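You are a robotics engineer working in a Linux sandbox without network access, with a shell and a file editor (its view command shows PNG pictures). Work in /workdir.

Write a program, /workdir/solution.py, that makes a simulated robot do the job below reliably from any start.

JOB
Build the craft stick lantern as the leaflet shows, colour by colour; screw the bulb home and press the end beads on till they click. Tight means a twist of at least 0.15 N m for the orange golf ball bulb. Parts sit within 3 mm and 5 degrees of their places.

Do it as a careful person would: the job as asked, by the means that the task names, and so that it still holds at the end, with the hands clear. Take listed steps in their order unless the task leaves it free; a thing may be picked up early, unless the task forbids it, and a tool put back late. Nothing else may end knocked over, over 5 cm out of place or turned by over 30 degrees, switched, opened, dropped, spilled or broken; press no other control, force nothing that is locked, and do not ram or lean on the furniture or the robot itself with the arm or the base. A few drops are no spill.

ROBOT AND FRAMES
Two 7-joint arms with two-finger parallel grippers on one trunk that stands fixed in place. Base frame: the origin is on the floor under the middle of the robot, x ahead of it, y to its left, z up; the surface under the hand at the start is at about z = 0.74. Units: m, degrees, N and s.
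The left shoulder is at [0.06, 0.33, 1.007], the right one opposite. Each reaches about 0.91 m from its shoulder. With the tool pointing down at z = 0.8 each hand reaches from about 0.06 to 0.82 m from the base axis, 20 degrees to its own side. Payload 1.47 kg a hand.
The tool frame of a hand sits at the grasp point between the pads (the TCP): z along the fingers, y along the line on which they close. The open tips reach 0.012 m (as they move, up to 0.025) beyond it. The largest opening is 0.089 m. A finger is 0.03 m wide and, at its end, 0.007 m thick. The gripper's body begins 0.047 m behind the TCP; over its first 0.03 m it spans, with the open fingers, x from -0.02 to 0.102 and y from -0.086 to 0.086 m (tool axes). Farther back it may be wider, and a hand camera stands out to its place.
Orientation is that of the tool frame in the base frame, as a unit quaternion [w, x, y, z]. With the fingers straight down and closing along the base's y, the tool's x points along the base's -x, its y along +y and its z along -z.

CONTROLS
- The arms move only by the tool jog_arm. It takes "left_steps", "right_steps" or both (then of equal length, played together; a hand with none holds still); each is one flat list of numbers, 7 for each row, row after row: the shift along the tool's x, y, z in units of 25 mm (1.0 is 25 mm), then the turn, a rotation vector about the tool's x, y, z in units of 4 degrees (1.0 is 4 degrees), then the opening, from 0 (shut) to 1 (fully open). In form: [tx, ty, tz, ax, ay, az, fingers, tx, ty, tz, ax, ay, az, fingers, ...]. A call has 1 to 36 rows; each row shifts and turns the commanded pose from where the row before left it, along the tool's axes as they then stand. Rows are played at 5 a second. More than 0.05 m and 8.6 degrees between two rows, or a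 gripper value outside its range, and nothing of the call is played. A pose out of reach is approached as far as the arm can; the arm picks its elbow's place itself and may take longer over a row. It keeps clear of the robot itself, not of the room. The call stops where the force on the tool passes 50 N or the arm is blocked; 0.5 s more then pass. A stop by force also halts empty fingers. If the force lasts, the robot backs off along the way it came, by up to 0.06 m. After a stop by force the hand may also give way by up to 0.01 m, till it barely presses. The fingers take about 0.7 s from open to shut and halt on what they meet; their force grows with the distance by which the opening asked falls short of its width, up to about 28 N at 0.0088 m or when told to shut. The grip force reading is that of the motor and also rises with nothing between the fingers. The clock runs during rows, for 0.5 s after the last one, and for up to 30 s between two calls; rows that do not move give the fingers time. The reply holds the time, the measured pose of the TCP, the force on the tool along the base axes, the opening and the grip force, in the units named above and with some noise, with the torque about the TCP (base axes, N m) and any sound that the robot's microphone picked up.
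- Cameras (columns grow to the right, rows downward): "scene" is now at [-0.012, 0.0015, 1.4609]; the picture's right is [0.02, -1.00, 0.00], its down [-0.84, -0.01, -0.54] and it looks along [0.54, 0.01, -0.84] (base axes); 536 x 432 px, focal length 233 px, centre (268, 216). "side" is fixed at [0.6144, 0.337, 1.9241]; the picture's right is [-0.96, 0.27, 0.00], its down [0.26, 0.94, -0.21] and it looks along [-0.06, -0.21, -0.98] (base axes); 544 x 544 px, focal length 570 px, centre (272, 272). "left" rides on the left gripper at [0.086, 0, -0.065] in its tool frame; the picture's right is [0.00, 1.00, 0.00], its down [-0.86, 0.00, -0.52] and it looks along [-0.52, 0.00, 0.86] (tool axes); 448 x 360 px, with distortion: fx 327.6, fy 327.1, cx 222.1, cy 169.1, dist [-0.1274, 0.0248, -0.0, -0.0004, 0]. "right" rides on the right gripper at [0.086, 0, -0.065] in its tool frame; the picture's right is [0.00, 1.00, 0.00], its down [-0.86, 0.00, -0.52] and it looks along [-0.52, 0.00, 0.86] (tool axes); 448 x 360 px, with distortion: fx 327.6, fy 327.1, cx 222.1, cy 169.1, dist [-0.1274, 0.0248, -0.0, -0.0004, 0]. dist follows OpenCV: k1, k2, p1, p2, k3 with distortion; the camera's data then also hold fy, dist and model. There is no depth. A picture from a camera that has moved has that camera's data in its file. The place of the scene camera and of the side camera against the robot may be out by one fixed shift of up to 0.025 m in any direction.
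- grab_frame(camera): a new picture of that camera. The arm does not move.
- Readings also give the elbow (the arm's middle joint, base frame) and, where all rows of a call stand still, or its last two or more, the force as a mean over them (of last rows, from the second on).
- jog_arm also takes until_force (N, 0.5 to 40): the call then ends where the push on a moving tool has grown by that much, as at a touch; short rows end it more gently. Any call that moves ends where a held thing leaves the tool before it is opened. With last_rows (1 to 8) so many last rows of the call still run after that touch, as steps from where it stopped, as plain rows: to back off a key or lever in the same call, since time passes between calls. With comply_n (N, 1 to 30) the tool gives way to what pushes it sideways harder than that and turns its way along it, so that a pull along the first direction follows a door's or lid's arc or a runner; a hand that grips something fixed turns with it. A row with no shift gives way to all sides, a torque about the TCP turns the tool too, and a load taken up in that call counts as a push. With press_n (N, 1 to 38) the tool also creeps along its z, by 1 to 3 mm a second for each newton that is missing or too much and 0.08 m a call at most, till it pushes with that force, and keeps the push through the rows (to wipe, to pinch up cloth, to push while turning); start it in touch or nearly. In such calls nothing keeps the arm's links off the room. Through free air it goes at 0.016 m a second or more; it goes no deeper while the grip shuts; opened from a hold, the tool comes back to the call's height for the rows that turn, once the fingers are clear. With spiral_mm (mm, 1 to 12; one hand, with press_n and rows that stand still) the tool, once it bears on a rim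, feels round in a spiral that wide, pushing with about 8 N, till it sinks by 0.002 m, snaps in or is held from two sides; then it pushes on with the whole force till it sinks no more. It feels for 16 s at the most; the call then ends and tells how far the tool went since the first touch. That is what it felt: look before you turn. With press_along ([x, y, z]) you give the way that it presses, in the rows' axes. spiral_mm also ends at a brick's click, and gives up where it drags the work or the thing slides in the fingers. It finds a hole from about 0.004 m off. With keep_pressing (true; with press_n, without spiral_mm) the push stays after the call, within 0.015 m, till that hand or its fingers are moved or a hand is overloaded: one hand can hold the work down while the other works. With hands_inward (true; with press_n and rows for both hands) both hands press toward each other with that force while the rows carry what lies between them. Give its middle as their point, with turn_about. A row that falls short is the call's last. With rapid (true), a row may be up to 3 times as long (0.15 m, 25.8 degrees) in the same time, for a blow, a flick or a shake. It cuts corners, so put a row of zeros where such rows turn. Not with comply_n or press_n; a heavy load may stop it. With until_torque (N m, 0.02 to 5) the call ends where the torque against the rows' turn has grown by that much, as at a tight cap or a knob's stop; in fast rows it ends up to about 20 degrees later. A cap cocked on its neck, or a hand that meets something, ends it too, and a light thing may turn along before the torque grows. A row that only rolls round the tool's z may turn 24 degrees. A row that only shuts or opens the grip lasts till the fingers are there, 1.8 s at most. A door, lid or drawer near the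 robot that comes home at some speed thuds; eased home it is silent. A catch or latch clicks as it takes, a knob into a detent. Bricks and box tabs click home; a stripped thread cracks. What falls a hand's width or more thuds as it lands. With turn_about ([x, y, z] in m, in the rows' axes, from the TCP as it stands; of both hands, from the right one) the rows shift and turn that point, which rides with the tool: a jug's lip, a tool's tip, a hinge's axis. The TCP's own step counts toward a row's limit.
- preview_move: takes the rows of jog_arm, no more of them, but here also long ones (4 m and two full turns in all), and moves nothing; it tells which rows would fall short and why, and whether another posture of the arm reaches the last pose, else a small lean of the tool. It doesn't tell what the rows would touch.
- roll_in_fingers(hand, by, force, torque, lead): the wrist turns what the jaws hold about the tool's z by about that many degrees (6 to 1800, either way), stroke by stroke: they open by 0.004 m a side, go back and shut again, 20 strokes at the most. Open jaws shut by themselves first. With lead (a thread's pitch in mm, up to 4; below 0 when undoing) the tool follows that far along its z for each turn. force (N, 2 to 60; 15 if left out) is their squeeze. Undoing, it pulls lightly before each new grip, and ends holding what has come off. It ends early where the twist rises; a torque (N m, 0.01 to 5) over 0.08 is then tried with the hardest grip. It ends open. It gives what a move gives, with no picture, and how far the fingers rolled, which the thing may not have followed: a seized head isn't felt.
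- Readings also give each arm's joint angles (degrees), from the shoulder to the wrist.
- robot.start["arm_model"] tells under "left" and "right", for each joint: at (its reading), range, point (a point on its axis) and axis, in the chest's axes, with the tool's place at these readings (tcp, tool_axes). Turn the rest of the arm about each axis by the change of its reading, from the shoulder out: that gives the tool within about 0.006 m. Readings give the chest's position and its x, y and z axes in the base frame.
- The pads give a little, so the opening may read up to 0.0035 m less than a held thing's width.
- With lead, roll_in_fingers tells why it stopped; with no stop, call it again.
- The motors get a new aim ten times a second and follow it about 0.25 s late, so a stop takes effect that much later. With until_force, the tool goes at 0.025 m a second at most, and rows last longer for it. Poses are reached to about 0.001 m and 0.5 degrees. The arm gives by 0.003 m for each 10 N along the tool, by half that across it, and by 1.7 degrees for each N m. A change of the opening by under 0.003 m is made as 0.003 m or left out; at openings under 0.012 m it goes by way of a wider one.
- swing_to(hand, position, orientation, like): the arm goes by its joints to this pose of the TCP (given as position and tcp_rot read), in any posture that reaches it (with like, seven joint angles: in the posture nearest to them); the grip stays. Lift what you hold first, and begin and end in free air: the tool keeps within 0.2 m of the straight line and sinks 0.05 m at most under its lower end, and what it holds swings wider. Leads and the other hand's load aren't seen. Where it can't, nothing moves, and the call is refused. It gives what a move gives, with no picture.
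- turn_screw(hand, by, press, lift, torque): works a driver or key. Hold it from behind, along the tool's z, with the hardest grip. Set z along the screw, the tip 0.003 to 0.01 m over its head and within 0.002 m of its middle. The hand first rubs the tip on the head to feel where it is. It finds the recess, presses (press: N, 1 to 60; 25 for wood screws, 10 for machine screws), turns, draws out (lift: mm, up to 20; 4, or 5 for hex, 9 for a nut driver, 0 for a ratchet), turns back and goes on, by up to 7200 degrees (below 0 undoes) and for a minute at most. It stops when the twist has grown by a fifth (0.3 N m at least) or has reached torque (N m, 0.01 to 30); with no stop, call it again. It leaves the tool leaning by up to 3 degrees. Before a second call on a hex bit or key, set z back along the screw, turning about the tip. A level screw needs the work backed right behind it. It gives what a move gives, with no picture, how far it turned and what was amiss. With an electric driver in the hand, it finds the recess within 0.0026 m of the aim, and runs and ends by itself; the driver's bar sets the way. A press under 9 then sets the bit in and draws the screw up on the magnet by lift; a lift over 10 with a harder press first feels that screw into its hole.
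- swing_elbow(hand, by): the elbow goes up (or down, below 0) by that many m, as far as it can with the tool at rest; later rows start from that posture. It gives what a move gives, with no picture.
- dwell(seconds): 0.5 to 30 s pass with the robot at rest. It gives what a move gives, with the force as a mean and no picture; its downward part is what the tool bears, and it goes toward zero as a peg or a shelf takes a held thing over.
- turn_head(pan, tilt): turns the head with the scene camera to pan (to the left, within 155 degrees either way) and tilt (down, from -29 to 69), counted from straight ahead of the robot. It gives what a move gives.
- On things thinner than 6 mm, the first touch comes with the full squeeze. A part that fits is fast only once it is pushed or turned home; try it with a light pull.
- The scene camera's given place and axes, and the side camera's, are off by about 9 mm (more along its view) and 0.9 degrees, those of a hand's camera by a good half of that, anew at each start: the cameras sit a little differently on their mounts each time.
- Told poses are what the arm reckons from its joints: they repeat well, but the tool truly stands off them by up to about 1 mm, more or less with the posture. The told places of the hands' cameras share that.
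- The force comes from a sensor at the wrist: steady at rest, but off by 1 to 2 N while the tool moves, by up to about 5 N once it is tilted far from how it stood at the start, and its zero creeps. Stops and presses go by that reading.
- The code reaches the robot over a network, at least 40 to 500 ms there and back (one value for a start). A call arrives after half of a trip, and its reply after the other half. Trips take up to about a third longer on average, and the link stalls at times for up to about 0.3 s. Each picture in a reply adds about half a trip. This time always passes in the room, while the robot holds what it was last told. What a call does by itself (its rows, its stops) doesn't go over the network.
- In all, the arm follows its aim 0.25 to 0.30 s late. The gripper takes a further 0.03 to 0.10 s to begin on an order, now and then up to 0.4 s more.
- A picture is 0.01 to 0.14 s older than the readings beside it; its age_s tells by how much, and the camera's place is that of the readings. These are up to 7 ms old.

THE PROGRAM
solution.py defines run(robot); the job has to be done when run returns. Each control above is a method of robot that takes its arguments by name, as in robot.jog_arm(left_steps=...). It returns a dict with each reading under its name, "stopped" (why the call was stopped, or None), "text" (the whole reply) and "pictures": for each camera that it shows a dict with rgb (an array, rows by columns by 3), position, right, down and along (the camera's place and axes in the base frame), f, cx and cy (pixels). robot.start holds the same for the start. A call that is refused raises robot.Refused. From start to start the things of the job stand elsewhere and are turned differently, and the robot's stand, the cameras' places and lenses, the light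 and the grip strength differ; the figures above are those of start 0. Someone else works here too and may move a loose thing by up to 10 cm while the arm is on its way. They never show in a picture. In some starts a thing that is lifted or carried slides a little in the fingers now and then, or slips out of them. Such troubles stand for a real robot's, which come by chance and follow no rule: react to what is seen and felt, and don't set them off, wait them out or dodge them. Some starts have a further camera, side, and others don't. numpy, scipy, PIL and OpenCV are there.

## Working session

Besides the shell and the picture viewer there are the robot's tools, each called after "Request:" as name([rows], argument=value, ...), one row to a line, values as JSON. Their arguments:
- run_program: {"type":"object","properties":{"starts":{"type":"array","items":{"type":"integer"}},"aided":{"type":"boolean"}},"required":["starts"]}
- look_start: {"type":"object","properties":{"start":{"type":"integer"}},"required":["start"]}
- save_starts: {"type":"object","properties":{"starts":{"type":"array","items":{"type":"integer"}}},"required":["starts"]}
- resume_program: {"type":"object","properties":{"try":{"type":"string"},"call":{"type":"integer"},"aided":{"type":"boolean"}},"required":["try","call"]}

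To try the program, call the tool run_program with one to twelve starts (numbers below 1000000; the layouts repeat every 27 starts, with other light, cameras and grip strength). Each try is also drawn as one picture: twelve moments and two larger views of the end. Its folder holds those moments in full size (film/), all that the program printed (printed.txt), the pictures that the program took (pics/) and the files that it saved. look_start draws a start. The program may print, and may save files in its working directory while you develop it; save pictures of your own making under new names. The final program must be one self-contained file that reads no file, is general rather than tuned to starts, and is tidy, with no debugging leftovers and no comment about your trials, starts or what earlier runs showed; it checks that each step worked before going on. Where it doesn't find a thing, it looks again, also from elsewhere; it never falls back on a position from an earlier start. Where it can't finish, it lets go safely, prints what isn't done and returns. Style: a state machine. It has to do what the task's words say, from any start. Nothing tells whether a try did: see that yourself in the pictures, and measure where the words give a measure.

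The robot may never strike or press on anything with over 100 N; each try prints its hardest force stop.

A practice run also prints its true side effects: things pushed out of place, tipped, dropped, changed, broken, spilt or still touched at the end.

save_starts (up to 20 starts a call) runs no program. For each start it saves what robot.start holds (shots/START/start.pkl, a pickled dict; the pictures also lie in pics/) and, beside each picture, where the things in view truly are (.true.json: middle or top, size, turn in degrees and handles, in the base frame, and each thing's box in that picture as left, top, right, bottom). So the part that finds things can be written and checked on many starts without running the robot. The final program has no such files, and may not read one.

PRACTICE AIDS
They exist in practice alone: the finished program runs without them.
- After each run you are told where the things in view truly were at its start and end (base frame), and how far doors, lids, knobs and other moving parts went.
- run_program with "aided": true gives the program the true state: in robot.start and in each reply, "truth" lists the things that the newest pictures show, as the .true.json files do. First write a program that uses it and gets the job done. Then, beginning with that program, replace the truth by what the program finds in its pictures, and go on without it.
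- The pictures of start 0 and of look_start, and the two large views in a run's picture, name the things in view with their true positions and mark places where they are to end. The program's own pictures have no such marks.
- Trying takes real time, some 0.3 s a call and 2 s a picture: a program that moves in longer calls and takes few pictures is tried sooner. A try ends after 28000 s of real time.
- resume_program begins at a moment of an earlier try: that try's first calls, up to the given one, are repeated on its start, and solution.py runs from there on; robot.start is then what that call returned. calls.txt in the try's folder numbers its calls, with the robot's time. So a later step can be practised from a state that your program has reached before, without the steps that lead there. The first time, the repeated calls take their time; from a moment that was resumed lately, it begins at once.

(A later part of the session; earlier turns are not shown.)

```bash
cd /workdir; cat src/f_kinds.py src/g_world.py
```

```text
# ---------------------------------------------------------------- how each kind of part is found, held and put down

# tool: the hand's pose in the part's axes; exact: whether the part can be mounted from this grasp;
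# spare: how much higher the hand may stay if something is in its way
Grasp = namedtuple("Grasp", "tool width cost exact spare")


def grasp(at, pitch, width, depth, cost, exact=False, aside=0.0, lean=0.0):
    """The hand comes from the z side of at; the pads meet its origin depth from their tips, aside from their middle."""
    tool = at @ hand_down((0, 0, 0), 0, pitch, lean) @ shift(-aside, 0, depth - tip_reach(width))
    spare = depth - 0.003 - width / 2 * np.tan(np.radians(abs(lean)))
    return Grasp(tool, width, cost, exact, max(spare, 0)) if spare > -0.001 else None


def low_grasp(at, pitch, cost, exact=False, room=0.011, width=0.018, lean=0.0):
    """A grasp as deep as the room under it allows; a hand that slants much holds with the pads' lower corners."""
    a, b = np.radians([abs(pitch), abs(lean)])
    corner = 0.0 if exact and (room > 0.02 or abs(pitch) <= 30) else min(abs(pitch) / 3000, 0.010)
    depth = (room - (0.015 - corner) * np.sin(a)) / np.cos(a) - (width / 2 + 0.011) * np.sin(b)
    cost += (pitch / 25) ** 2 + (pitch < 0) * 0.3 + abs(lean) / 6
    return grasp(at, pitch, width, min(depth, 0.012 + 0.01 * np.sin(b)), cost, exact, -corner * np.sign(pitch), lean)


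class Kind:
    """What parts of one sort have in common. Their axes: z up when mounted, origin in the middle underneath."""

    round = False
    count = 4
    mouth = POST_TOP          # the height over the base's foot at which it meets what it goes on
    engage = 0.020            # how far beyond that it has to be before it may be let go
    joints = [(0, 0, 0)]      # its points that meet the mouth
    push = 7                  # the force with which it is fed on
    slack_flat = (0.3, 0.3, 1)    # how far a part that lies flat may be turned from that
    release_tilts = (0,)
    release_drop = 0.004

    def __init__(self, name, colour, model, anchor):
        self.name, self.colour, self.model, self.anchor = name, colour, model, UP * anchor
        self.hull = shell([list(zip(piece.points.min(0), piece.points.max(0))) for piece in model
                           if piece.colour != "hole"], 0.015)
        self.size = np.ptp(self.hull, axis=0).max()
        self.grasps = sorted(filter(None, self.list_grasps()), key=lambda grasp: (not grasp.exact, grasp.cost))

    def find(self, shot, table):
        """Fits of the parts of this kind that a picture shows."""
        fits = [self.identify([shot], point, yaw, table) for point, yaw in self.spots(shot, table)]
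        return sorted(filter(self.believes, fits), key=lambda fit: -fit.score)

    def identify(self, shots, point, yaw, table, *known):
        """The best fit among the ways in which a part can lie at the point."""
        ray = shots[0].project(point)
        guesses = [pose(shots[0].on_level(ray, table + height)) @ turn("z", yaw) @ way @ pose(-self.anchor)
                   for height, way in self.ways()]
        return max((self.fit(shots, T) for T in [*known, *guesses]), key=self.merit)

    def fit(self, shots, T):
        """The fit of a part that lies about as T says; one that is nearly level is taken to lie flat."""
        if abs(T[2, 2]) < 0.96:
            return Fit(shots, self.model, T, self.slack)
        up = UP if self.round else UP - T[2, 0] * T[:3, 0]
        flat = frame_from(apply(T, self.anchor), up * T[2, 2], T[:3, 0]) @ pose(-self.anchor)
        return Fit(shots, self.model, flat, (*self.slack[:3], *self.slack_flat))

    def merit(self, fit):
        return fit.score + 0.06 * (fit.pose[2, 2] > 0.9)

    def twins(self, T, step=15):
        """The poses in which the part takes up the same room as at T."""
        if not self.round:
            return [T, T @ turn("z", 180)]
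        if abs(T[2, 2]) < 0.95:
            T, step = frame_from(T[:3, 3], T[:3, 2], UP), 180
        return [T @ turn("z", spin) for spin in range(0, 360, step)]

    def as_taken_anyhow(self, T):
        """The pose to plan a grasp for if it doesn't matter how the part ends up in the fingers."""
        return T

    def rests(self):
        """The ways to put it down on a floor at z = 0."""
        return [turn("z", yaw) for yaw in range(0, 180, 30)]


class Slat(Kind):
    joints = [(-PITCH, 0, 0), (PITCH, 0, 0)]
    slack = (0.005, 0.005, 0.005, 2, 4, 4)
    slack_flat = (0.2, 4, 4)
    slack_in_hand = (0.003, 0.002, 0.002, 2, 4, 2)

    def __init__(self, colour):
        super().__init__(f"{colour} slat", colour, slat_model(colour), 0.014)

    def spots(self, shot, table):
        plan = Plan(shot, shot.colours[self.colour], table + 0.018)
        return plan.matches(stick_distance, 0.075, range(0, 180, 5), 0.25, 8, seen=0.7)

    def ways(self):
        return [(0.020, np.eye(4)), (0.005, turn("x", 180)), (0.013, turn("x", 92)), (0.013, turn("x", -92))]

    def believes(self, fit):
        ends = fit.share("hole", fit.share("foot", 1))
        return fit.seen > 50 and fit.share(self.colour) > 0.5 and ends > 0.4 and fit.support > 0.55 and fit.score > 0.2

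    def merit(self, fit):
        return super().merit(fit) + 0.3 * fit.share("foot", 0.6)

    def list_grasps(self):
        """By the stick's edges; if it lies on its back, by a foot; if on its side, by the stick's faces."""
        pitches = range(-30, 51, 10)
        grasps = [low_grasp(shift(-0.006, 0, 0.014), pitch, 0, True) for pitch in pitches[:7]]
        grasps += [low_grasp(shift(x, 0, 0.014), pitch, 1 + 8 * ramp(-x, 0.055, 0.072), lean=lean) for pitch in pitches
                   for x in (-0.072, -0.061, -0.05, -0.028, 0.015, 0.045) for lean in (0, -10, 10)]
        grasps += [low_grasp(shift(-PITCH, 0, 0.003) @ turn("x", 180) @ turn("z", yaw), pitch, abs(wrap(yaw)) / 90,
                             room=0.007, width=0.016) for yaw in range(0, 360, 30) for pitch in (0, -15, 15, 30, 45)]
        grasps += [low_grasp(shift(x, 0, 0.0135) @ turn("x", roll) @ shift(z=0.004), pitch, x > 0, room=0.010,
                             width=0.003, lean=lean) for x in (-0.034, 0.034) for roll in (-90, 90)
                   for pitch in (0, -15, 15, 30, 45) for lean in (0, -15, 15, -30, 30)]
        grasps += [low_grasp(shift(-0.071, 0, 0.0075) @ turn("x", roll), pitch, 3, room=0.007, width=0.015, lean=lean)
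                   for roll in (-90, 90) for pitch in (0, -15, 15) for lean in (0, -15, 15)]
        return grasps


class Frame(Kind):
    count = 1
    joints = [(x, y, 0) for x, y in CORNERS]
    slack = (0.005, 0.005, 0.005, 3, 3, 4)
    slack_flat = slack[3:]
    slack_in_hand = (0.003, 0.003, 0.002, 3, 4, 2)

    def __init__(self):
        super().__init__("handle frame", "cream", frame_model(), 0.016)

    def spots(self, shot, table):
        def distance(x, y):
            return np.minimum(stick_distance(x, np.abs(y) - PITCH), stick_distance(y, np.abs(x) - PITCH))

        return Plan(shot, shot.colours["cream"], table + 0.021).matches(distance, 0.1, range(0, 90, 4), 0.25, 2, 0.7)

    def ways(self):
        return [(0.021, np.eye(4)), (0.021, turn("z", 90))]

    def believes(self, fit):
        return fit.seen > 150 and fit.support > 0.5 and fit.share("hole") > 0.4

    def list_grasps(self):
        """By its handle or, only to bring it nearer, by one of its sticks."""
        grasps = [low_grasp(shift(x, 0, 0.047), pitch, abs(x) * 30, not lean, room=0.024, lean=lean)
                  for x in (0, -0.025) for pitch in range(-20, 51, 10) for lean in (0, -15, 15, -30, 30)]
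        sticks = [shift(x, y, 0.016) for x in (-0.025, 0) for y in (-PITCH, PITCH)]
        sticks += [turn("z", 90) @ shift(x, y, 0.014) for x in (-0.041, -0.036, -0.028, 0.028) for y in (-PITCH, PITCH)]
        return grasps + [low_grasp(at, pitch, 1, room=0.012, lean=lean)
                         for at in sticks for pitch in range(0, 51, 10) for lean in (0, -12, 12)]


class Bulb(Kind):
    round = True
    count = 1
    mouth = SOCKET_TOP
    engage = 0.014
    push = 10
    slack = (0.005, 0.005, 0.005, 7, 7, 1)
    slack_in_hand = (0.002, 0.002, 0.002, 2, 4, 1)

    def __init__(self):
        super().__init__("bulb", "orange", bulb_model(), GLOBE)

    def spots(self, shot, table):
        return [(point, 0) for point in round_blobs(shot, "bright orange", 0.0225, table + 0.04)]

    def ways(self):
        return [(0.008 + GLOBE, np.eye(4))] + [(0.027, turn("z", yaw) @ turn("y", 78)) for yaw in range(0, 360, 24)]

    def believes(self, fit):
        return fit.seen > 20 and fit.share("orange") > 0.6

    def list_grasps(self):
        return [grasp(shift(z=GLOBE), angle, 0.045, depth, min(abs(angle), 60) / 25 + abs(aside) * 100,
                      abs(angle) <= 50, aside) for angle in range(-120, 121, 10)
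                for depth, aside in ((0.018 if abs(angle) < 20 else 0.008, 0), (0.005, -0.011), (0.005, 0.011))]

    def rests(self):
        return [shift(z=0.0225) @ turn("z", yaw) @ turn("y", 75) @ shift(z=-GLOBE) for yaw in range(0, 360, 30)]


class Bead(Kind):
    round = True
    engage = 0.006
    push = 5
    slack = (0.004, 0.004, 0.004, 6, 1, 1)
    slack_in_hand = (0.0005, 0.001, 0.0005, 1, 2, 1)
    release_tilts = (0, -15, 15)
    release_drop = 0.008

    def __init__(self):
        super().__init__("bead", "blue", bead_model(), 0.009)

    def spots(self, shot, table):
        return [(point, 0) for point in round_blobs(shot, "blue", 0.0095, table + 0.014)]

    def ways(self):
        lying = [turn("z", yaw) @ turn("y", 90) for yaw in range(0, 360, 30)]
        return [(0.014, way) for way in [np.eye(4), turn("x", 180)] + lying]

    def believes(self, fit):
        return fit.support > 0.4

    def merit(self, fit):
        """The outline tells the axis; the dark hole tells which end is which."""
        merit = fit.score + 0.02 * (fit.pose[2, 2] > 0.9)
        for shot, (z, sign) in product(fit.shots, ((0, -1), (0.017, 1))):
            facing = sign * np.dot(unit(shot.eye - fit.pose[:3, 3]), fit.pose[:3, 2])
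            hole, rim = (apply(fit.pose, lathe([(r, z), (r + 0.001, z)])) for r in (0.0016, 0.0052))
            if facing > 0.2 and shot.shows(hole).all():
                inner, outer = (sample(shot.smooth[..., 2], shot.project(ring)[None]).mean() for ring in (hole, rim))
                merit += sign * 0.2 * min(facing, 0.6) * np.clip(inner / max(outer, 1) - 0.8, -0.3, 0.1)
        return merit

    def list_grasps(self):
        return [grasp(shift(z=0.008), angle, 0.019, 0.0045, abs(aside) * 100 + min(abs(angle), 40) / 30,
                      abs(angle) <= 30, aside)
                for angle in range(-170, 181, 10) for aside in (0, -0.006, 0.006, -0.0105, 0.0105)]

    def as_taken_anyhow(self, T):
        return pose(apply(T, self.anchor) - self.anchor)

    def rests(self):
        lying = [shift(z=0.0095) @ turn("z", yaw) @ turn("y", 90) @ shift(z=-0.009) for yaw in range(0, 360, 30)]
        return [np.eye(4)] + lying


SLATS = {colour: Slat(colour) for colour in ("green", "yellow", "red")}
FRAME, BULB, BEAD = Frame(), Bulb(), Bead()


class Part:
    def __init__(self, kind, T):
        self.kind, self.pose = kind, T

    @property
    def middle(self):
        return apply(self.pose, self.kind.anchor)

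    def pieces(self, share=1.0):
        return [piece.placed(self.pose, share) for piece in self.kind.model]

    def moved(self, T):
        return Part(self.kind, T @ self.pose)

    def identify(self, shots, table):
        return self.kind.identify(shots, self.middle, heading(self.pose[:3, 0]), table, self.pose)


# ---------------------------------------------------------------- what is where

WALLS = (0.56, 0.63)   # the hands keep within this, ahead of the lantern and to its left
ORIGIN, GRID = np.array([0.1, -0.8]), (550, 800)
CELLS = ORIGIN + CELL * np.moveaxis(np.indices(GRID), 0, -1)
KINDS = (*SLATS.values(), FRAME, BULB, BEAD)


def disc(radius):
    size = 2 * int(round(radius / CELL)) + 1
    return cv2.getStructuringElement(cv2.MORPH_ELLIPSE, (size, size))


def heights(pieces):
    """A map of the pieces' tops."""
    tops = np.zeros(GRID, np.float32)
    for piece in sorted(pieces, key=lambda piece: piece.points[:, 2].max()):
        outline = cv2.convexHull(np.round((piece.points[:, 1::-1] - ORIGIN[::-1]) / CELL * 16).astype(np.int32))
        cv2.fillConvexPoly(tops, outline, float(piece.points[:, 2].max()), shift=4)
    return tops


class World:
    """All that the pictures have told: the ground, the leaflet, the loose parts and the lantern."""

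    def __init__(self):
        self.table = TABLE
        self.leaflet = None
        self.base = None
        self.built = []           # in the base's axes
        self.parts = []
        self.surveyed = False
        self.votes = np.zeros((3, *GRID), np.float32)    # bare table, board, something else

    def lantern(self):
        """The lantern as built so far, in the base's axes."""
        pieces = [piece for part in self.built for piece in part.pieces(0.2)
                  if piece.colour not in ("hole", "metal", "black")]
        stacked = [max([PLATE_TOP] + [piece.points[:, 2].max() for piece in pieces if piece.spans(corner)])
                   for corner in CORNERS]
        return base_model(stacked) + pieces

    def lantern_in_place(self):
        return [] if self.base is None else [piece.placed(self.base) for piece in self.lantern()]

    def best_base(self, shots, guesses, slack, reaches):
        """The lantern fitted from the best of the guesses, or None if it shows at none."""
        model, slack = self.lantern(), (slack, slack, 0.001, 0.1, 0.1, 600 * slack)
        levels = [pose((*T[:2, 3], self.table)) @ turn("z", heading(T[:3, 0])) for T in guesses]
        fits = [Fit(shots, model, T, slack, reaches) for T in levels]
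        fits = [fit for fit in fits if fit.support > (0.45 if fit.share("post", 1) > 0.5 else 0.7)]
        return max(fits, key=lambda fit: fit.score, default=None)

    def fit_base(self, shots):
        """The lantern fitted about where it was, or None."""
        nudges = [T for side in (1, -1) for T in (shift(0.004 * side), shift(0, 0.004 * side), turn("z", 2.5 * side))]
        for guesses in ([self.base], [self.base] + [self.base @ nudge for nudge in nudges]):
            fit = self.best_base(shots, guesses, 0.003, (6, 4, 3, 2.5, 2))
            if fit and fit.support > 0.7:
                break
        return fit

    def fit_mounted(self, shots, kind, place):
        """The pose (in the base's axes) of a part at its place or higher on its posts, or None."""
        above = [piece for piece in self.lantern_in_place() if piece.colour in ("post", "orange")]
        shots = shots if kind.round else [shot.without(above, 3) for shot in shots]
        slack = (0.003, 0.003, 0.004, 5, 5, 1) if kind is BULB else (0.001, 0.001, 0.004, 2, 3, 1)
        fit = Fit(shots, kind.model, self.base @ place, slack)
        if fit.share(kind.colour) < 0.75:
            tilts = (0,) if kind.round else (0, -6, 6)
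            guesses = [place @ shift(z=z) @ turn("y", tilt) for tilt in tilts
                       for z in np.arange(0, kind.mouth - place[2, 3] - 0.002, 0.006)]
            fit = max((Fit(shots, kind.model, self.base @ T, slack) for T in guesses), key=lambda fit: fit.score)
        seat = inv(self.base) @ fit.pose
        return seat if fit.share(kind.colour) > 0.55 and norm((seat - place)[:2, 3]) < 0.005 else None

    def find_base(self, shot):
        """Looks for the lantern anywhere in a picture."""
        guesses = plate_spots(shot, self.table)
        if self.built:
            globe = self.table + self.built[0].middle[2]
            guesses += [pose(point) @ turn("z", yaw) for point in round_blobs(shot, "bright orange", 0.0225, globe)
                        for yaw in range(0, 90, 9)]
        if self.base is not None:
            turns = [wrap(heading(T[:3, 0]) - heading(self.base[:3, 0]), 90) for T in guesses]
            guesses = [self.base] + [pose(T[:3, 3], self.base[:3, :3]) @ turn("z", a) for T, a in zip(guesses, turns)]
        fits = [self.best_base([shot], [T], 0.008, (10, 7, 5, 3, 2.5, 2)) for T in guesses]
        return max((fit for fit in fits if fit and fit.seen > 150), key=lambda fit: fit.score, default=None)

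    def behind_leaflet(self, points):
        sheet, width, _ = self.leaflet
        foot = frame_from(sheet[:3, 3], UP, sheet[:3, 0])
        local = apply(inv(foot), points)
        return np.where(np.abs(local[..., 0]) < width / 2, local[..., 1], -1)

    def observe(self, shot):
        """Brings the loose parts and the ground up to date with a picture."""
        shot = shot.without(self.lantern_in_place(), 9)
        for part in list(self.parts):
            if shot.shows(apply(part.pose, part.kind.hull)).mean() > 0.8:
                fit = part.kind.fit([shot], part.pose)
                if part.pose[2, 2] < 0.9 or not part.kind.believes(fit):
                    fit = part.identify([shot], self.table)
                if part.kind.believes(fit):
                    part.pose = fit.pose
                else:
                    self.parts.remove(part)
        for kind in KINDS:
            if sum(part.kind is kind for part in self.built) < kind.count:
                for fit in kind.find(shot.without(self.loose_pieces()), self.table):
                    self.add(Part(kind, fit.pose))
        self.paint(shot.without(self.loose_pieces()))
        self.votes[2][cv2.dilate(heights(self.loose_pieces()), disc(0.005)) > 0] = 0

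    def next_to(self, part):
        """The loose parts that leave no room for a finger beside this one, the worst first."""
        around = cv2.dilate(heights(part.pieces()), disc(0.016)) > 0
        cells = {other: np.sum(around & (heights(other.pieces()) > 0)) for other in self.parts if other is not part}
        return sorted(filter(cells.get, cells), key=cells.get, reverse=True)

    def accounts_for(self, kind):
        return sum(part.kind is kind for part in self.built + self.parts) >= kind.count

    def loose_pieces(self, but=None):
        return [piece for part in self.parts if part is not but for piece in part.pieces()]

    def add(self, part):
        same = any(other.kind is part.kind and norm(other.middle - part.middle) < 0.012 for other in self.parts)
        printed = self.leaflet and self.behind_leaflet(part.middle) > 0.005
        if not same and not printed and -0.01 < part.middle[2] - self.table < 0.09:
            self.parts.append(part)

    def paint(self, shot):
        low, high = (np.clip((shot.eye[:2] + d - ORIGIN) / CELL, 0, GRID).astype(int) for d in (-0.36, 0.36))
        box = np.s_[low[0]:high[0], low[1]:high[1]]
        points = np.dstack([CELLS[box], np.full(CELLS[box].shape[:2], self.table + BOARD)])
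        seen, pixels = shot.shows(points), shot.project(points)
        weight = seen * (shot.eye[2] - self.table) ** 2 / norm(points - shot.eye) ** 4
        colours = shot.colours
        for votes, image in zip(self.votes, (colours["grey"], colours["board"],
                                             colours["coloured"] * (1 - colours["board"]))):
            votes[box] = votes[box] * (1 - 0.3 * seen) + weight * sample(image.astype(np.float32), pixels)


class Terrain:
    """The world as a map of heights."""

    def __init__(self, world):
        self.table = world.table
        votes = np.stack([cv2.blur(layer, (3, 3)) for layer in world.votes])
        self.seen = votes.sum(0) > 0.5
        other = self.seen & (votes.argmax(0) == 2)
        self.other = cv2.morphologyEx(other.astype(np.uint8), cv2.MORPH_OPEN, disc(0.002)) > 0
        nearest = ndimage.distance_transform_edt(~self.seen | other, return_distances=False, return_indices=True)
        board = (votes[1] > votes[0])[tuple(nearest)].astype(np.uint8)
        self.board = cv2.morphologyEx(board, cv2.MORPH_OPEN, disc(0.012)) > 0
        self.floor = (self.table + BOARD * self.board).astype(np.float32)
        self.height = np.maximum(self.floor, heights(world.loose_pieces() + world.lantern_in_place()))
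        if not world.surveyed:
            self.height[:] = self.table + POST_TOP + np.clip(CELLS[..., 0] - 0.8, 0, 0.15)
        if world.base is not None:
            self.height[np.any(CELLS - world.base[:2, 3] > WALLS, -1)] = 2.0
        if world.leaflet:
            sheet, _, top = world.leaflet
            depth = world.behind_leaflet(np.dstack([CELLS, self.floor]))
            slope = np.minimum(depth / norm(sheet[:2, 1]), top) * sheet[2, 1]
            self.height = np.maximum(self.height, self.table + slope.astype(np.float32))
        self.doubt = cv2.dilate(self.other.astype(np.float32), disc(0.004)) * (self.table + 0.045)
        self.maps = {}

    def grown(self, margin):
        """The heights with everything wider by the margin; wide margins take in the things of unknown shape."""
        if margin not in self.maps:
            surface = np.maximum(self.height, self.doubt) if margin > 0.02 else self.height
            self.maps[margin] = cv2.dilate(surface, disc(margin))
        return self.maps[margin]

    @staticmethod
    def under(surface, points):
        """How far under a map's surface the points are."""
        cells = np.clip(np.rint((points[..., :2] - ORIGIN.astype(np.float32)) / CELL).astype(np.int32), 0,
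                        np.array(GRID, np.int32) - 1)
        return surface[cells[..., 0], cells[..., 1]] - points[..., 2]

    def sunk(self, points, margin):
        """How far each cloud of points has to rise to be clear of things that are wider by the margin."""
        return self.under(self.grown(margin), points).max(-1)

    def benches(self, radius, lantern, shoulders):
        """Free and level places round the lantern to put a part down, within easy reach."""
        edge = cv2.morphologyEx(self.board.astype(np.uint8), cv2.MORPH_GRADIENT, disc(0.002)) > 0
        room = ndimage.distance_transform_edt(self.seen & ~self.other & ~edge & (self.height <= self.floor)) * CELL
        near_work = np.all(np.abs(CELLS - lantern[:2]) < (0.16, 0.33), -1)
        off = [np.abs(norm(CELLS - shoulder[:2]) - 0.56) for shoulder in shoulders]
        spots = []
        for awkward in off + off + [np.maximum(*off)]:
            merit = np.where(near_work & (room > radius), np.minimum(room, 0.11) - 0.5 * awkward, -np.inf)
            for spot in spots:
                merit[norm(CELLS - spot[:2]) < 0.07] = -np.inf
            cell = np.unravel_index(merit.argmax(), GRID)
            if np.isfinite(merit[cell]):
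                spots.append(np.append(CELLS[cell], self.floor[cell]))
        return spots
```

```bash
cd /workdir; cat src/h_plan.py; cat dev/harness.py
```

```text
# ---------------------------------------------------------------- planning: costs of poses, routes of parts, paths

HOVER = 0.05           # a hand comes down on a part from this far above its grasp
CARRY = 0.03           # a part is carried this far over things, and slowly, so that it has not far to fall
DRAW_BACK = 0.09       # hands that meet come from this far behind, and go back as far
MARGINS = (0.006, 0.003)       # the room on each side of a part between open fingers
DRAG = 0.04            # how far a slat is drawn out from between others
REGRASP = 6            # the cost of changing the grasp once

# state: the name of the job's state that carries it out; goal: the pose that the part is to get
Choice = namedtuple("Choice", "cost state arm tool opening grasp goal", defaults=[None] * 6)
NO_WAY = Choice(np.inf)


def best_of(*choices):
    return min(choices, key=lambda choice: choice.cost)


def spread(poses, points):
    """The points as they stand at each of the poses."""
    poses = np.asarray(poses, np.float32)
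    return points.astype(np.float32) @ poses[:, :3, :3].transpose(0, 2, 1) + poses[:, None, :3, 3]


def lifted(poses, by):
    poses = np.array(poses)
    poses[..., 2, 3] += by
    return poses


def crowding(terrain, tools, opening, may_lift=0.0):
    """The cost of being near things for a hand at these poses, and the lift (up to may_lift) that helps."""
    cost, lift = np.full(len(tools), np.inf), np.zeros(len(tools))
    rows = np.flatnonzero(tools[:, 2, 2] < -0.35)
    hand = hand_points(round(opening, 3))
    backs = np.abs(hand[0][:, 1]) > opening / 2 + 0.005
    for chunk in np.array_split(rows, len(rows) // 500 + 1) if len(rows) else ():
        fingers, body = (spread(tools[chunk], points) for points in hand)
        tight = np.maximum(terrain.sunk(fingers, 0.002) + 0.001, terrain.sunk(body, 0.006) + 0.003)
        wide = np.maximum(terrain.sunk(fingers[:, backs], 0.008), terrain.sunk(body, 0.012) + 0.004)
        doubt = [terrain.under(terrain.doubt, points) for points in (fingers, body)]
        wanted = [tight + 0.001, wide * (may_lift > 0.02), doubt[0].max(1) * (may_lift < 0.02)]
        lift[chunk] = np.clip(np.max(wanted, 0), 0, may_lift)
        tight, wide = tight - lift[chunk], wide - lift[chunk]
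        cost[chunk] = np.where(tight > 0.003, np.inf, 18 * ramp(tight, 0, 0.003)) + 1.5 * ramp(wide, 0, 0.006)
        cost[chunk] += np.minimum(sum(2 * (ramp(d - lift[chunk, None], 0, 0.035) ** 3).sum(1) for d in doubt), 40)
    return cost, lift


def strain(terrain, arm, cost, *stations):
    """The cost with that of the arm's postures added; each station holds a pose for every entry of the cost."""
    cost = np.array(cost, float)
    for tools in stations:
        rows = np.flatnonzero(np.isfinite(cost))
        if len(rows):
            q, awkward = arm.kin.solve(tools[rows])
            forearm = arm.kin.forearm(q)
            clear = (terrain.sunk(forearm, 0.055) < -0.055) & clear_of_other(arm, forearm, tools[rows])
            cost[rows] += np.where(clear, awkward / len(stations), np.inf)
    for T in arm.barred:
        alike = np.sum(tools[:, :3, :3] * T[:3, :3], (1, 2)) > 2.9
        cost[alike & (norm(tools[:, :3, 3] - T[:3, 3]) < 0.12)] += 5
    return cost


def parking(side):
    return hand_down((0.44, 0.35 * side, TABLE + 0.56), 0, 25)


def clear_of_other(arm, forearm, tools):
    """Whether the forearm and the hand keep away from the other arm's shoulder, and from its hand where that parks."""
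    shoulder = arm.kin.shoulder * (1, -1, 1)
    other = [apply(parking(-arm.side), np.linspace(0, -0.25, 4)[:, None] * UP),
             np.linspace(shoulder - 0.25 * UP, shoulder + 0.1 * UP, 5)]
    own = np.hstack([forearm, spread(tools, np.array([(0, 0, -0.16), (0.04, 0, -0.08)]))])
    return norm(own[:, :, None] - np.vstack(other)).min((1, 2)) > 0.215


class Routes:
    """The cheapest ways for a part of a kind from where it lies to one of the places (in the base's axes).

    If no grasp serves for both ends, the part is put down and taken anew, or given to the other hand.
    With no places, it is only to be taken away.
    """

    def __init__(self, world, arms, kind, places, base=None):
        self.world, self.arms, self.kind, self.places = world, arms, kind, places
        self.base = world.base if base is None else base
        self.terrain = Terrain(world)
        self.rests = self.from_rest = None
        self.mounts, self.onwards = {}, {}

    def mounting(self, arm, k):
        """The best way to mount the part at once from its k-th grasp."""
        if (arm, k) not in self.mounts:
            self.mounts[arm, k] = self.mount(arm, self.kind.grasps[k])
        return self.mounts[arm, k]

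    def going_on(self, arm, k):
        """The best next move from its k-th grasp."""
        if (arm, k) not in self.onwards:
            self.onwards[arm, k] = self.onward(arm, self.kind.grasps[k], self.mounting(arm, k))
        return self.onwards[arm, k]

    def onward(self, arm, grasp, direct):
        """The best next move for a hand with this grasp, given its best way to mount the part at once."""
        if direct.cost < REGRASP + 3:
            return direct
        return best_of(direct, self.set_down(arm, grasp), self.hand_over(arm, grasp))

    def mount(self, arm, grasp):
        """The best way to bring the held part home: tool is the lowest pose that the hand can go down to."""
        best, opening = NO_WAY, grasp.width + 0.008
        for place in self.places if grasp.exact else ():
            twins = np.array(self.kind.twins(place))
            entry = self.kind.mouth - place[2, 3]
            home = self.base @ twins @ grasp.tool
            cost, lift = crowding(self.terrain, home, opening, entry - self.kind.engage)
            tools = lifted(home, lift)
            cost = strain(self.terrain, arm, cost + 20 * lift, tools, lifted(home, entry + 0.025))
            k = cost.argmin()
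            best = best_of(best, Choice(cost[k], "mount", arm, tools[k], opening, grasp, twins[k]))
        return best

    def access(self, poses, grasp, margin, arms, may_lift, tilts=(0,)):
        """For parts at the poses: each arm's cost of the grasp, with the hand's pose."""
        about = [pose(self.kind.anchor) @ turn("y", tilt) @ pose(-self.kind.anchor) for tilt in tilts]
        ways = [[twin @ tilt for twin in self.kind.twins(T) for tilt in about] for T in poses]
        tools = np.concatenate(ways) @ grasp.tool
        cost, lift = crowding(self.terrain, tools, grasp.width + 2 * margin, may_lift)
        cost += np.resize(np.abs(tilts), len(cost)) / 8 + 300 * np.minimum(lift, 0.006) + 300 * (MARGINS[0] - margin)
        tools = lifted(tools, lift)
        ends = np.cumsum([len(way) for way in ways])
        found = {}
        for arm in arms:
            total = strain(self.terrain, arm, cost, tools, lifted(tools, HOVER))
            rows = [start + total[start:end].argmin() for start, end in zip([0, *ends], ends)]
            found[arm] = total[rows], tools[rows]
        return found

    def release(self, grasp, arms):
        return self.access(self.rests, grasp, 0.004, arms, self.kind.release_drop, self.kind.release_tilts)

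    def weigh_rests(self):
        """Finds free places to put the part down, and the cost from each; a round part may need up to three."""
        kind, arms = self.kind, self.arms
        radius = min(kind.size / 2 + 0.02, 0.095)
        spots = self.terrain.benches(radius, self.base[:3, 3], [arm.kin.shoulder for arm in arms])
        self.rests = [pose(spot) @ rest for spot in spots for rest in kind.rests()]
        if not self.rests:
            return
        grasps = [grasp for grasp in kind.grasps if grasp.exact or kind.round]
        to_go = {arm: [self.mounting(arm, k).cost for k in range(len(grasps))] for arm in arms}
        taking = [self.access(self.rests, grasp, MARGINS[0], arms, grasp.spare) for grasp in grasps]
        putting = [self.release(grasp, arms) for grasp in grasps]
        for _ in range(3):
            self.from_rest = np.min([take[arm][0] + grasp.cost + cost for arm in arms
                                     for grasp, take, cost in zip(grasps, taking, to_go[arm])], 0)
            for arm in arms:
                by_rest = [np.min(put[arm][0] + self.from_rest) + REGRASP for put in putting]
                to_go[arm] = np.minimum(to_go[arm], by_rest)

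    def set_down(self, arm, grasp):
        """The best way to put the held part down for another grasp."""
        if self.rests is None:
            self.weigh_rests()
        if not self.rests:
            return NO_WAY
        cost, tools = self.release(grasp, [arm])[arm]
        cost += self.from_rest + REGRASP
        k = cost.argmin()
        return Choice(cost[k], "set_down", arm, tools[k], grasp.width + 0.01, grasp, self.rests[k])

    def hand_over(self, giver, held):
        """The best way for the other hand to take a slat that is held from below or from the side."""
        if not isinstance(self.kind, Slat) or held.tool[2, 2] < -0.6:
            return NO_WAY
        taker = self.arms[1 - self.arms.index(giver)]

        def reach(arm, tools, cost):
            cost = np.where((tools[:, 1, 2] * arm.side < -0.4) & (tools[:, 2, 2] < 0.2), cost, np.inf)
            return strain(self.terrain, arm, cost, tools, tools @ shift(z=-DRAW_BACK))

        def swept(tool, opening):
            points = np.vstack(hand_points(round(opening, 3)))
            return np.vstack([apply(tool @ shift(z=-back), points) for back in (0, 0.03, 0.06)])

        air = np.array([hand_down((x, 0, self.world.table + 0.3), yaw, pitch) @ turn("z", roll) @ inv(held.tool)
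                        for x in (0.38, 0.46) for yaw in np.array([30, 50, 70, 90]) * -giver.side
                        for pitch in (45, 65, 85) for roll in range(0, 360, 30)])
        given = reach(giver, air @ held.tool, np.full(len(air), REGRASP))
        giving, best = cKDTree(swept(held.tool, held.width + 0.014)), NO_WAY
        for (k, grasp), twin in product(enumerate(self.kind.grasps), self.kind.twins(np.eye(4))):
            tool, opening = twin @ grasp.tool, grasp.width + 0.016
            if grasp.exact and np.isinf(giving.query(swept(tool, opening), distance_upper_bound=0.009)[0].min()):
                cost = given + grasp.cost + self.mounting(taker, k).cost
                cost = reach(taker, air @ tool, np.where(cost < best.cost, cost, np.inf))
                n = cost.argmin()
                best = best_of(best, Choice(cost[n], "hand_over", taker, air[n] @ tool, opening, grasp, air[n]))
        return best

    def pick(self, part, failed=()):
        """The best way to take a loose part; failed holds the hand's poses of earlier tries."""
        best = NO_WAY
        T = part.pose if self.places else self.kind.as_taken_anyhow(part.pose)
        rounds = [(0, self.mounting), (REGRASP, self.going_on)] if self.places else [(0, lambda arm, k: Choice(0))]
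        for (least, further), (k, grasp), margin in product(rounds, enumerate(self.kind.grasps), MARGINS):
            if grasp.cost + least < best.cost and (grasp.exact or further != self.mounting):
                for arm, ((cost,), (tool,)) in self.access([T], grasp, margin, self.arms, grasp.spare).items():
                    cost += grasp.cost + arm.parked * 0.5
                    cost += sum(8 * np.less(apart(other, tool), (0.01, 18)).all() for other in failed)
                    if cost + least < best.cost:
                        cost += further(arm, k).cost
                        best = best_of(best, Choice(cost, None, arm, tool, grasp.width + 2 * margin, grasp))
        return best


def press_pose(terrain, arms, centre, radius):
    """The best (arm, pose) for shut fingers to bear on a ball from above."""
    tools = np.array([hand_down(centre, yaw, pitch) @ shift(z=-radius - tip_reach(0))
                      for pitch in range(0, 41, 8) for yaw in range(0, 360, 15)])
    cost = crowding(terrain, lifted(tools, 0.008), 0.0)[0] + 30 * (1 + tools[:, 2, 2])
    return cheapest([strain(terrain, arm, cost + arm.parked, tools, lifted(tools, 0.03)) for arm in arms], arms, tools)


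def screwing_pose(terrain, arms, centre):
    """The best (arm, pose) to turn the bulb from, with the wrist free to roll either way."""
    tools = np.array([hand_down(centre, yaw) @ shift(z=0.018 - tip_reach(0.045)) for yaw in range(0, 360, 15)])
    costs = [np.abs(arm.kin.solve(tools)[0][:, 6]) / 60 + arm.parked / 2 for arm in arms]
    return cheapest([strain(terrain, *pair, tools, lifted(tools, HOVER)) for pair in zip(arms, costs)], arms, tools)


def dragging_poses(terrain, arms, slats):
    """The best (arm, (first pose, last pose)) for a fingertip's edge to draw one of the slats along its length."""
    ways, cost = [], []
    for rank, slat in enumerate(slats):
        for T in slat.kind.twins(slat.pose):
            ahead = apply(T, [(x, 0, 0.004) for x in np.arange(0.09, 0.08 + DRAG, 0.005)])
            beside = apply(T, list(product(np.arange(0, 0.075, 0.005), (-0.018, 0.018), [0.012])))
            price = 10 * np.sum(terrain.under(np.maximum(terrain.grown(0.006), terrain.doubt), ahead) > 0)
            price += 5 * rank + np.sum(terrain.under(terrain.height, beside) > 0)
            for yaw, pitch in product(range(0, 360, 30), (20, 35)):
                tool = hand_down(apply(T, LAYER * UP), yaw, pitch) @ shift(0.015, 0, -tip_reach(0))
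                ways.append((tool, pose(DRAG * T[:3, 0]) @ tool))
                cost.append(price + pitch / 10)
    if not ways:
        raise OutOfReach("nothing can be taken or drawn out of the way")
    first, last = np.array(ways).swapaxes(0, 1)
    cost += crowding(terrain, lifted(first, 0.003), 0.0)[0] + crowding(terrain, lifted(last, 0.003), 0.0)[0]
    return cheapest([strain(terrain, arm, cost, last, lifted(first, 0.03)) for arm in arms], arms, ways)


def cheapest(costs, arms, tools):
    if not np.isfinite(np.min(costs)):
        raise OutOfReach("no hand can get there")
    arm, k = np.unravel_index(np.argmin(costs), np.shape(costs))
    return arms[arm], tools[k]


def viewpoint(terrain, arms, target, distance, earlier, whim):
    """The best (arm, pose) for a clear look at the target, from elsewhere than the earlier pictures."""
    directions = [UP] + [apply(turn("z", azimuth) @ turn("y", tilt), UP)
                         for tilt in (20, 40) for azimuth in range(0, 360, 30)]
    tools, cost = [], []
    for direction in directions:
        eye = target + distance * direction
        blocked = terrain.sunk(np.linspace(target + 0.05 * direction, eye, 40), 0.012) > 0
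        angles = [np.degrees(np.arccos(min(1, np.dot(direction, unit(shot.eye - target))))) for shot in earlier]
        price = 30 * blocked + sum(max(0, 50 - angle) ** 2 / 150 for angle in angles)
        price += (0 if earlier else 8 * (1 - direction[2])) + whim * CHANCE.random()
        for roll in range(0, 360, 30):
            tools.append(frame_from(eye, -direction, np.array([0, 1.0, 0])) @ turn("z", roll) @ inv(MOUNT))
            cost.append(price + 2 * (1 + tools[-1][2, 2]))
    tools = np.array(tools)
    clear = terrain.sunk(spread(tools, np.vstack(hand_points(0.07))), 0.03) < -0.035
    cost = np.where(clear & (tools[:, 2, 2] < -0.3), cost, np.inf)
    return cheapest([strain(terrain, arm, cost, tools) + np.abs(arm.kin.solve(tools)[0] - arm.joints).max(1) / 60
                     + 2 * arm.parked for arm in arms], arms, tools)


def low_path(terrain, arm, goal, cloud):
    """Poses that carry a part to the goal no higher over things than need be; none if the arm can't go that way."""
    now, then = arm.kin.solve([arm.aim, goal])[0]
    count = 3 + int(max(apart(arm.aim, goal)[0] / 0.012, np.abs(then - now).max() / 6))
    tools = arm.kin.forward(np.radians(np.linspace(now, then, count)))[0]
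    tools[[0, -1]] = arm.aim, goal
    need = tools[:, 2, 3] + terrain.sunk(spread(tools, cloud), 0.025) + CARRY
    need[[0, -1]] = np.maximum(need[[0, -1]], tools[[0, -1], 2, 3])
    steps = 0.024 * np.abs(np.subtract.outer(range(count), range(count)))
    tools[:, 2, 3] = np.max(need - steps, 1)
    smooth = np.abs(np.diff([arm.joints, *arm.kin.solve(tools)[0]], axis=0)).max() < 30
    return list(tools) if smooth and np.isfinite(strain(terrain, arm, np.zeros(count), tools)).all() else []


def path(terrain, arm, goal, cloud):
    """A way for a hand with this cloud of points: up to a first pose, a swing to a second, down to the goal."""
    def ladder(T):
        back = unit((arm.kin.shoulder - T[:3, 3]) * (1, 1, 0))
        rungs = [(rise + pull / 2, pose(UP * rise + back * pull) @ T)
                 for rise in (0, 0.03, 0.06, 0.1, 0.14, 0.19, 0.25) for pull in (0, 0.6 * rise, 0.6 * rise + 0.06)]
        q, awkward = arm.kin.solve([rung for _, rung in rungs])
        depth = max(0, terrain.sunk(apply(T, cloud), 0.004)) + 0.001
        for (price, rung), posture, extra in zip(rungs, q, awkward):
            line = [pose(p, T[:3, :3]) for p in np.linspace(T[:3, 3], rung[:3, 3], 8)]
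            if np.isfinite(extra) and terrain.sunk(spread(line, cloud), 0.004).max() < depth:
                yield price + extra / 100, rung, posture

    now = arm.kin.solve([arm.aim])[0][0]
    starts = [(price, T, arm.joints + q - now) for price, T, q in ladder(arm.aim)] or [(0, arm.aim, arm.joints)]
    for start, end in sorted(product(starts, ladder(goal)), key=lambda pair: pair[0][0] + pair[1][0]):
        postures = np.linspace(start[2], end[2], 6 + int(np.abs(end[2] - start[2]).max() / 3))
        tools = arm.kin.forward(np.radians(postures))[0]
        forearm = arm.kin.forearm(postures)
        clear = clear_of_other(arm, forearm, tools)
        if (terrain.sunk(spread(tools, cloud), 0.025).max() < -0.015 and terrain.sunk(forearm, 0.055).max() < -0.065
                and clear[clear.argmax():].all()):
            return start[1], end[1], end[2]
    raise OutOfReach(f"there is no clear way for the {arm.name} arm")


import pickle, time, zlib, os, functools, traceback
np.set_printoptions(precision=4, suppress=True, linewidth=170)
def fmt(T): return 'None' if T is None else f"{(T[:3,3]*1000).round(1)} ypr {Rotation.from_matrix(T[:3,:3]).as_euler('ZYX',degrees=True).round(1)}"
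def report(f):
    if f.seen < 10: return 'unseen'
    names=np.array([p.colour for p in f.pieces])
    return f'sc {f.score:.2f} '+' '.join(f"{c}:{(names==c).sum()}/{f.good[names==c].mean():.2f}" for c in sorted(set(names)))
class Spy:
    def __init__(s, robot):
        s._r = robot; s.start = robot.start; s.Refused = robot.Refused; s.n = 0; s.t = 0; s.log = open('trace.txt', 'w'); s.truth = robot.start.get('truth'); s.pics = {}
    def say(s, *a): print(*a, file=s.log, flush=True)
    def __getattr__(s, name):
        f = getattr(s._r, name)
        def g(**kw):
            s.n += 1
            try: r = f(**kw)
            except s._r.Refused as e:
                s.say(s.n, name, 'REFUSED', e); raise
            h = kw.get('hand') or ('left' if 'left_steps' in kw else 'right' if 'right_steps' in kw else None)
            opts = ' '.join(f"{k[:5]}={len(v) // 7 if k.endswith('steps') else v}" for k, v in kw.items() if k not in ('like', 'position', 'orientation', 'hand', 'press_along'))
            line = f'{s.n} {name[:5]} {opts}'
            if h and 'time_s' in r:
                s.t = r['time_s']; w,x,y,z = r[h+'_tcp_rot']; M = Rotation.from_quat([x,y,z,w]).as_matrix()
                line += f" t={s.t} {h[0]} p{r[h+'_position']} z{M[:,2].round(2)} F{r[h+'_contact_force']} T{r[h+'_wrist_torque']} g {r[h+'_finger_gap']} J{np.round(r[h+'_joint angles']).astype(int)}"
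            if r.get('stopped'): line += ' STOP ' + str(r['stopped'])
            extra = [l for l in r['text'].split('\n') if not l.startswith(('time_s', 'left_', 'right_', 'chest', 'head', 'taken', 'left joints', 'right joints', 'stopped'))]
            if extra: line += ' | ' + ' | '.join(extra)
            s.say(line)
            if 'truth' in r: s.truth = r['truth']
            return r
        return g
def snapshot(job):
    w = job.world; P = lambda p: None if p is None else (p.kind.name, p.pose)
    return dict(world=dict(table=w.table, leaflet=w.leaflet, base=w.base, surveyed=w.surveyed), built=[P(p) for p in w.built], parts=[P(p) for p in w.parts],
        votes=zlib.compress(w.votes.astype(np.float16).tobytes(), 1), steps=[(k.name, list(pl)) for k, pl in job.steps],
        arms=[dict({k: getattr(a, k) for k in ('aim', 'opening', 'mount_error', 'parked', 'clicked')}, reply={k: v for k, v in a.reply.items() if k not in ('pictures', 'truth')}, held=P(a.held), grasp=a.grasp and tuple(a.grasp)) for a in job.crew.arms],
        arm=job.arm and job.arm.name, part=P(job.part), index=w.parts.index(job.part) if job.part in w.parts else None, job=dict(place=job.place, tries=job.tries, failed=list(job.failed)))
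def restore(job, d):
    K = {k.name: k for k in KINDS}; P = lambda p: None if p is None else Part(K[p[0]], p[1]); w = job.world
    vars(w).update(d['world']); w.built = [P(p) for p in d['built']]; w.parts = [P(p) for p in d['parts']]
    w.votes = np.frombuffer(zlib.decompress(d['votes']), np.float16).reshape(w.votes.shape).astype(np.float32)
    job.steps = [(K[k], pl) for k, pl in d['steps']]; vars(job).update(d['job'])
    for a, e in zip(job.crew.arms, d['arms']):
        vars(a).update(e); a.held = P(e['held']); a.grasp = e['grasp'] and Grasp(*(e['grasp'] + (0.004,))[:5])
        if a.name == d['arm']: job.arm = a
    job.part = P(d['part']) if d['index'] is None else w.parts[d['index']]
STATES = 'survey choose search inspect pick make_room clear_away drag route set_down lay_aside hand_over mount find_lantern check push_down screw press_bead done recover stop'.split()
def torture(spy):
    what, n = TORTURE; left = [n]; rng = np.random.default_rng(int(abs(spy.start['right_position'][0] * 1e4 + spy.start['pictures']['scene']['position'][0] * 1e6)) + n)
    survey, choose, mount = Job.survey, Job.choose, Job.mount; last = [None]
    def survey2(job):
        nxt = survey(job); w = what if isinstance(what, str) else what[rng.integers(len(what))]
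        odd = [p for p in job.world.parts if isinstance(p.kind, Slat) and p.pose[2, 2] < 0.9]
        if w == 'slat': job.steps = [(odd[0].kind if odd else list(SLATS.values())[rng.integers(3)], job.steps[1][1][:1])]
        else: job.steps = [s for s in job.steps if s[0].name == w]
        print('torture', job.kind.name)
        return nxt
    def choose2(job):
        parts = [p for p in job.world.parts if job.steps and p.kind is job.kind]
        if not parts: return choose(job)
        job.in_the_way = False
        job.part = min(parts, key=lambda p: p.pose[2, 2] if last[0] is None else norm(p.middle - last[0]))
        return job.inspect
    def mount2(job):
        if not left[0]: return mount(job) if isinstance(job.kind, Slat) else job.stop
        left[0] -= 1; arm = job.arm; t = Terrain(job.world); b = job.world.base[:3, 3]
        for _ in range(500):
            p = np.array([rng.uniform(0.42, 0.74), b[1] + rng.uniform(-0.33, 0.38), rng.uniform(0.82, 0.87)])
            T = hand_down(p, rng.uniform(0, 360), rng.uniform(0, 35), rng.uniform(-50, 50))
            if (norm((p - b)[:2]) > 0.19 or NEAR) and t.sunk(apply(T, job.crew.cloud(arm)), 0.025) < -0.02 and strain(t, arm, [0], T[None])[0] < 2: break
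        job.crew.travel(arm, T); job.part = arm.held.moved(arm.tool); last[0] = job.part.middle
        job.crew.let_go(arm, 0.07); job.tries = 0; job.failed = []; job.routes = None
        print(f'[{spy.n}] drop', last[0].round(2))
        return job.recover
    pick = Job.pick; drags = [2]
    def pick2(job):
        if drags[0] and isinstance(job.kind, Slat) and job.part.pose[2, 2] > 0.95:
            drags[0] -= 1; print(f'[{spy.n}] forced drag'); return job.drag
        return pick(job)
    for name, f in (('pick', pick2), ('survey', survey2), ('choose', choose2), ('mount', mount2)): f.__name__ = name; setattr(Job, name, f)
def run(robot):
    spy = Spy(robot); snaps = []; shots = {}
    if RESUME:
        old = pickle.load(open(RESUME[0], 'rb')); spy.start = dict(old['start']); spy.n = RESUME[1]
    def wrap_state(name):
        f = getattr(Job, name)
        @functools.wraps(f)
        def g(job):
            snaps.append((spy.n, name, snapshot(job)))
            spy.say('==', name, job.steps[0][0].name if job.steps else '', 'call', spy.n, 't', spy.t, 'tries', job.tries)
            t0 = time.process_time()
            try: nxt = f(job)
            except Trouble as e: spy.say('!!', name, e); raise
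            if name == 'survey': spy.say('  base', fmt(job.world.base), [fmt(a.mount_error) for a in job.crew.arms], [(p.kind.name[:3], round(float(p.pose[2, 2]), 1)) for p in job.world.parts if p.pose[2, 2] < 0.9], len(job.world.parts))
            if name == 'inspect': spy.say('  part', fmt(job.part.pose), 'axis', job.part.pose[:3, 2].round(2))
            if name == 'route': spy.say('  choice', round(job.choice.cost, 1), fmt(job.choice.tool))
            if name in ("set_down", "clear_away", "drag", "hand_over", "search", 'lay_aside', 'find_lantern', 'push_down') and VERBOSE: print(f'[{spy.n}] {name}', job.kind.name)
            if name == 'done' and STOP_AFTER and len(job.world.built) >= STOP_AFTER: return None
            return nxt
        setattr(Job, name, g)
    if TORTURE: torture(spy)
    for name in STATES: wrap_state(name)
    def after(cls, name, tell):
        f = getattr(cls, name)
        def g(*a, **k):
            r = f(*a, **k); tell(r, *a); return r
        setattr(cls, name, g)
    after(Crew, 'look', lambda r, c, arm: shots.__setitem__(spy.n, (arm.name, arm.tool[:3, 3], arm.gap, spy.truth)))
    after(Crew, 'look_in_hand', lambda r, c, arm: spy.say('  held', fmt(arm.held.pose), 'world', fmt(r.tool @ arm.held.pose), 'rel', fmt(inv(c.world.base) @ r.tool @ arm.held.pose)))
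    after(World, 'fit_base', lambda r, w, *a: spy.say('  base', r and fmt(r.pose), r and report(r)))
    after(World, 'fit_mounted', lambda r, w, sh, k, place: spy.say('  seat', r is not None and fmt(inv(place) @ r)))
    after(Routes, 'pick', lambda c, r, part, *a: spy.say('  pickplan', part.middle.round(3), round(c.cost, 1), c.arm and c.arm.name, c.grasp and c.grasp.exact, c.tool is not None and c.tool[:3, 2].round(2)))
    after(Job, 'try_twist', lambda r, *a: spy.say('  twist', r))
    job = Job(spy)
    if RESUME:
        n, name, d = [s for s in old['snaps'] if s[0] == RESUME[1] and s[1] == RESUME[2]][0]
        restore(job, d); job.survey = getattr(job, name)
    try: job.run()
    except Exception:
        spy.say(traceback.format_exc()); print(traceback.format_exc()[-700:])
    finally:
        pickle.dump(dict(snaps=snaps, shots=shots, start={k: v for k, v in spy.start.items() if k != 'pictures'}), open('snaps.pkl', 'wb'))
        print('calls', spy.n, 'time', spy.t, 'built', len(job.world.built))
```

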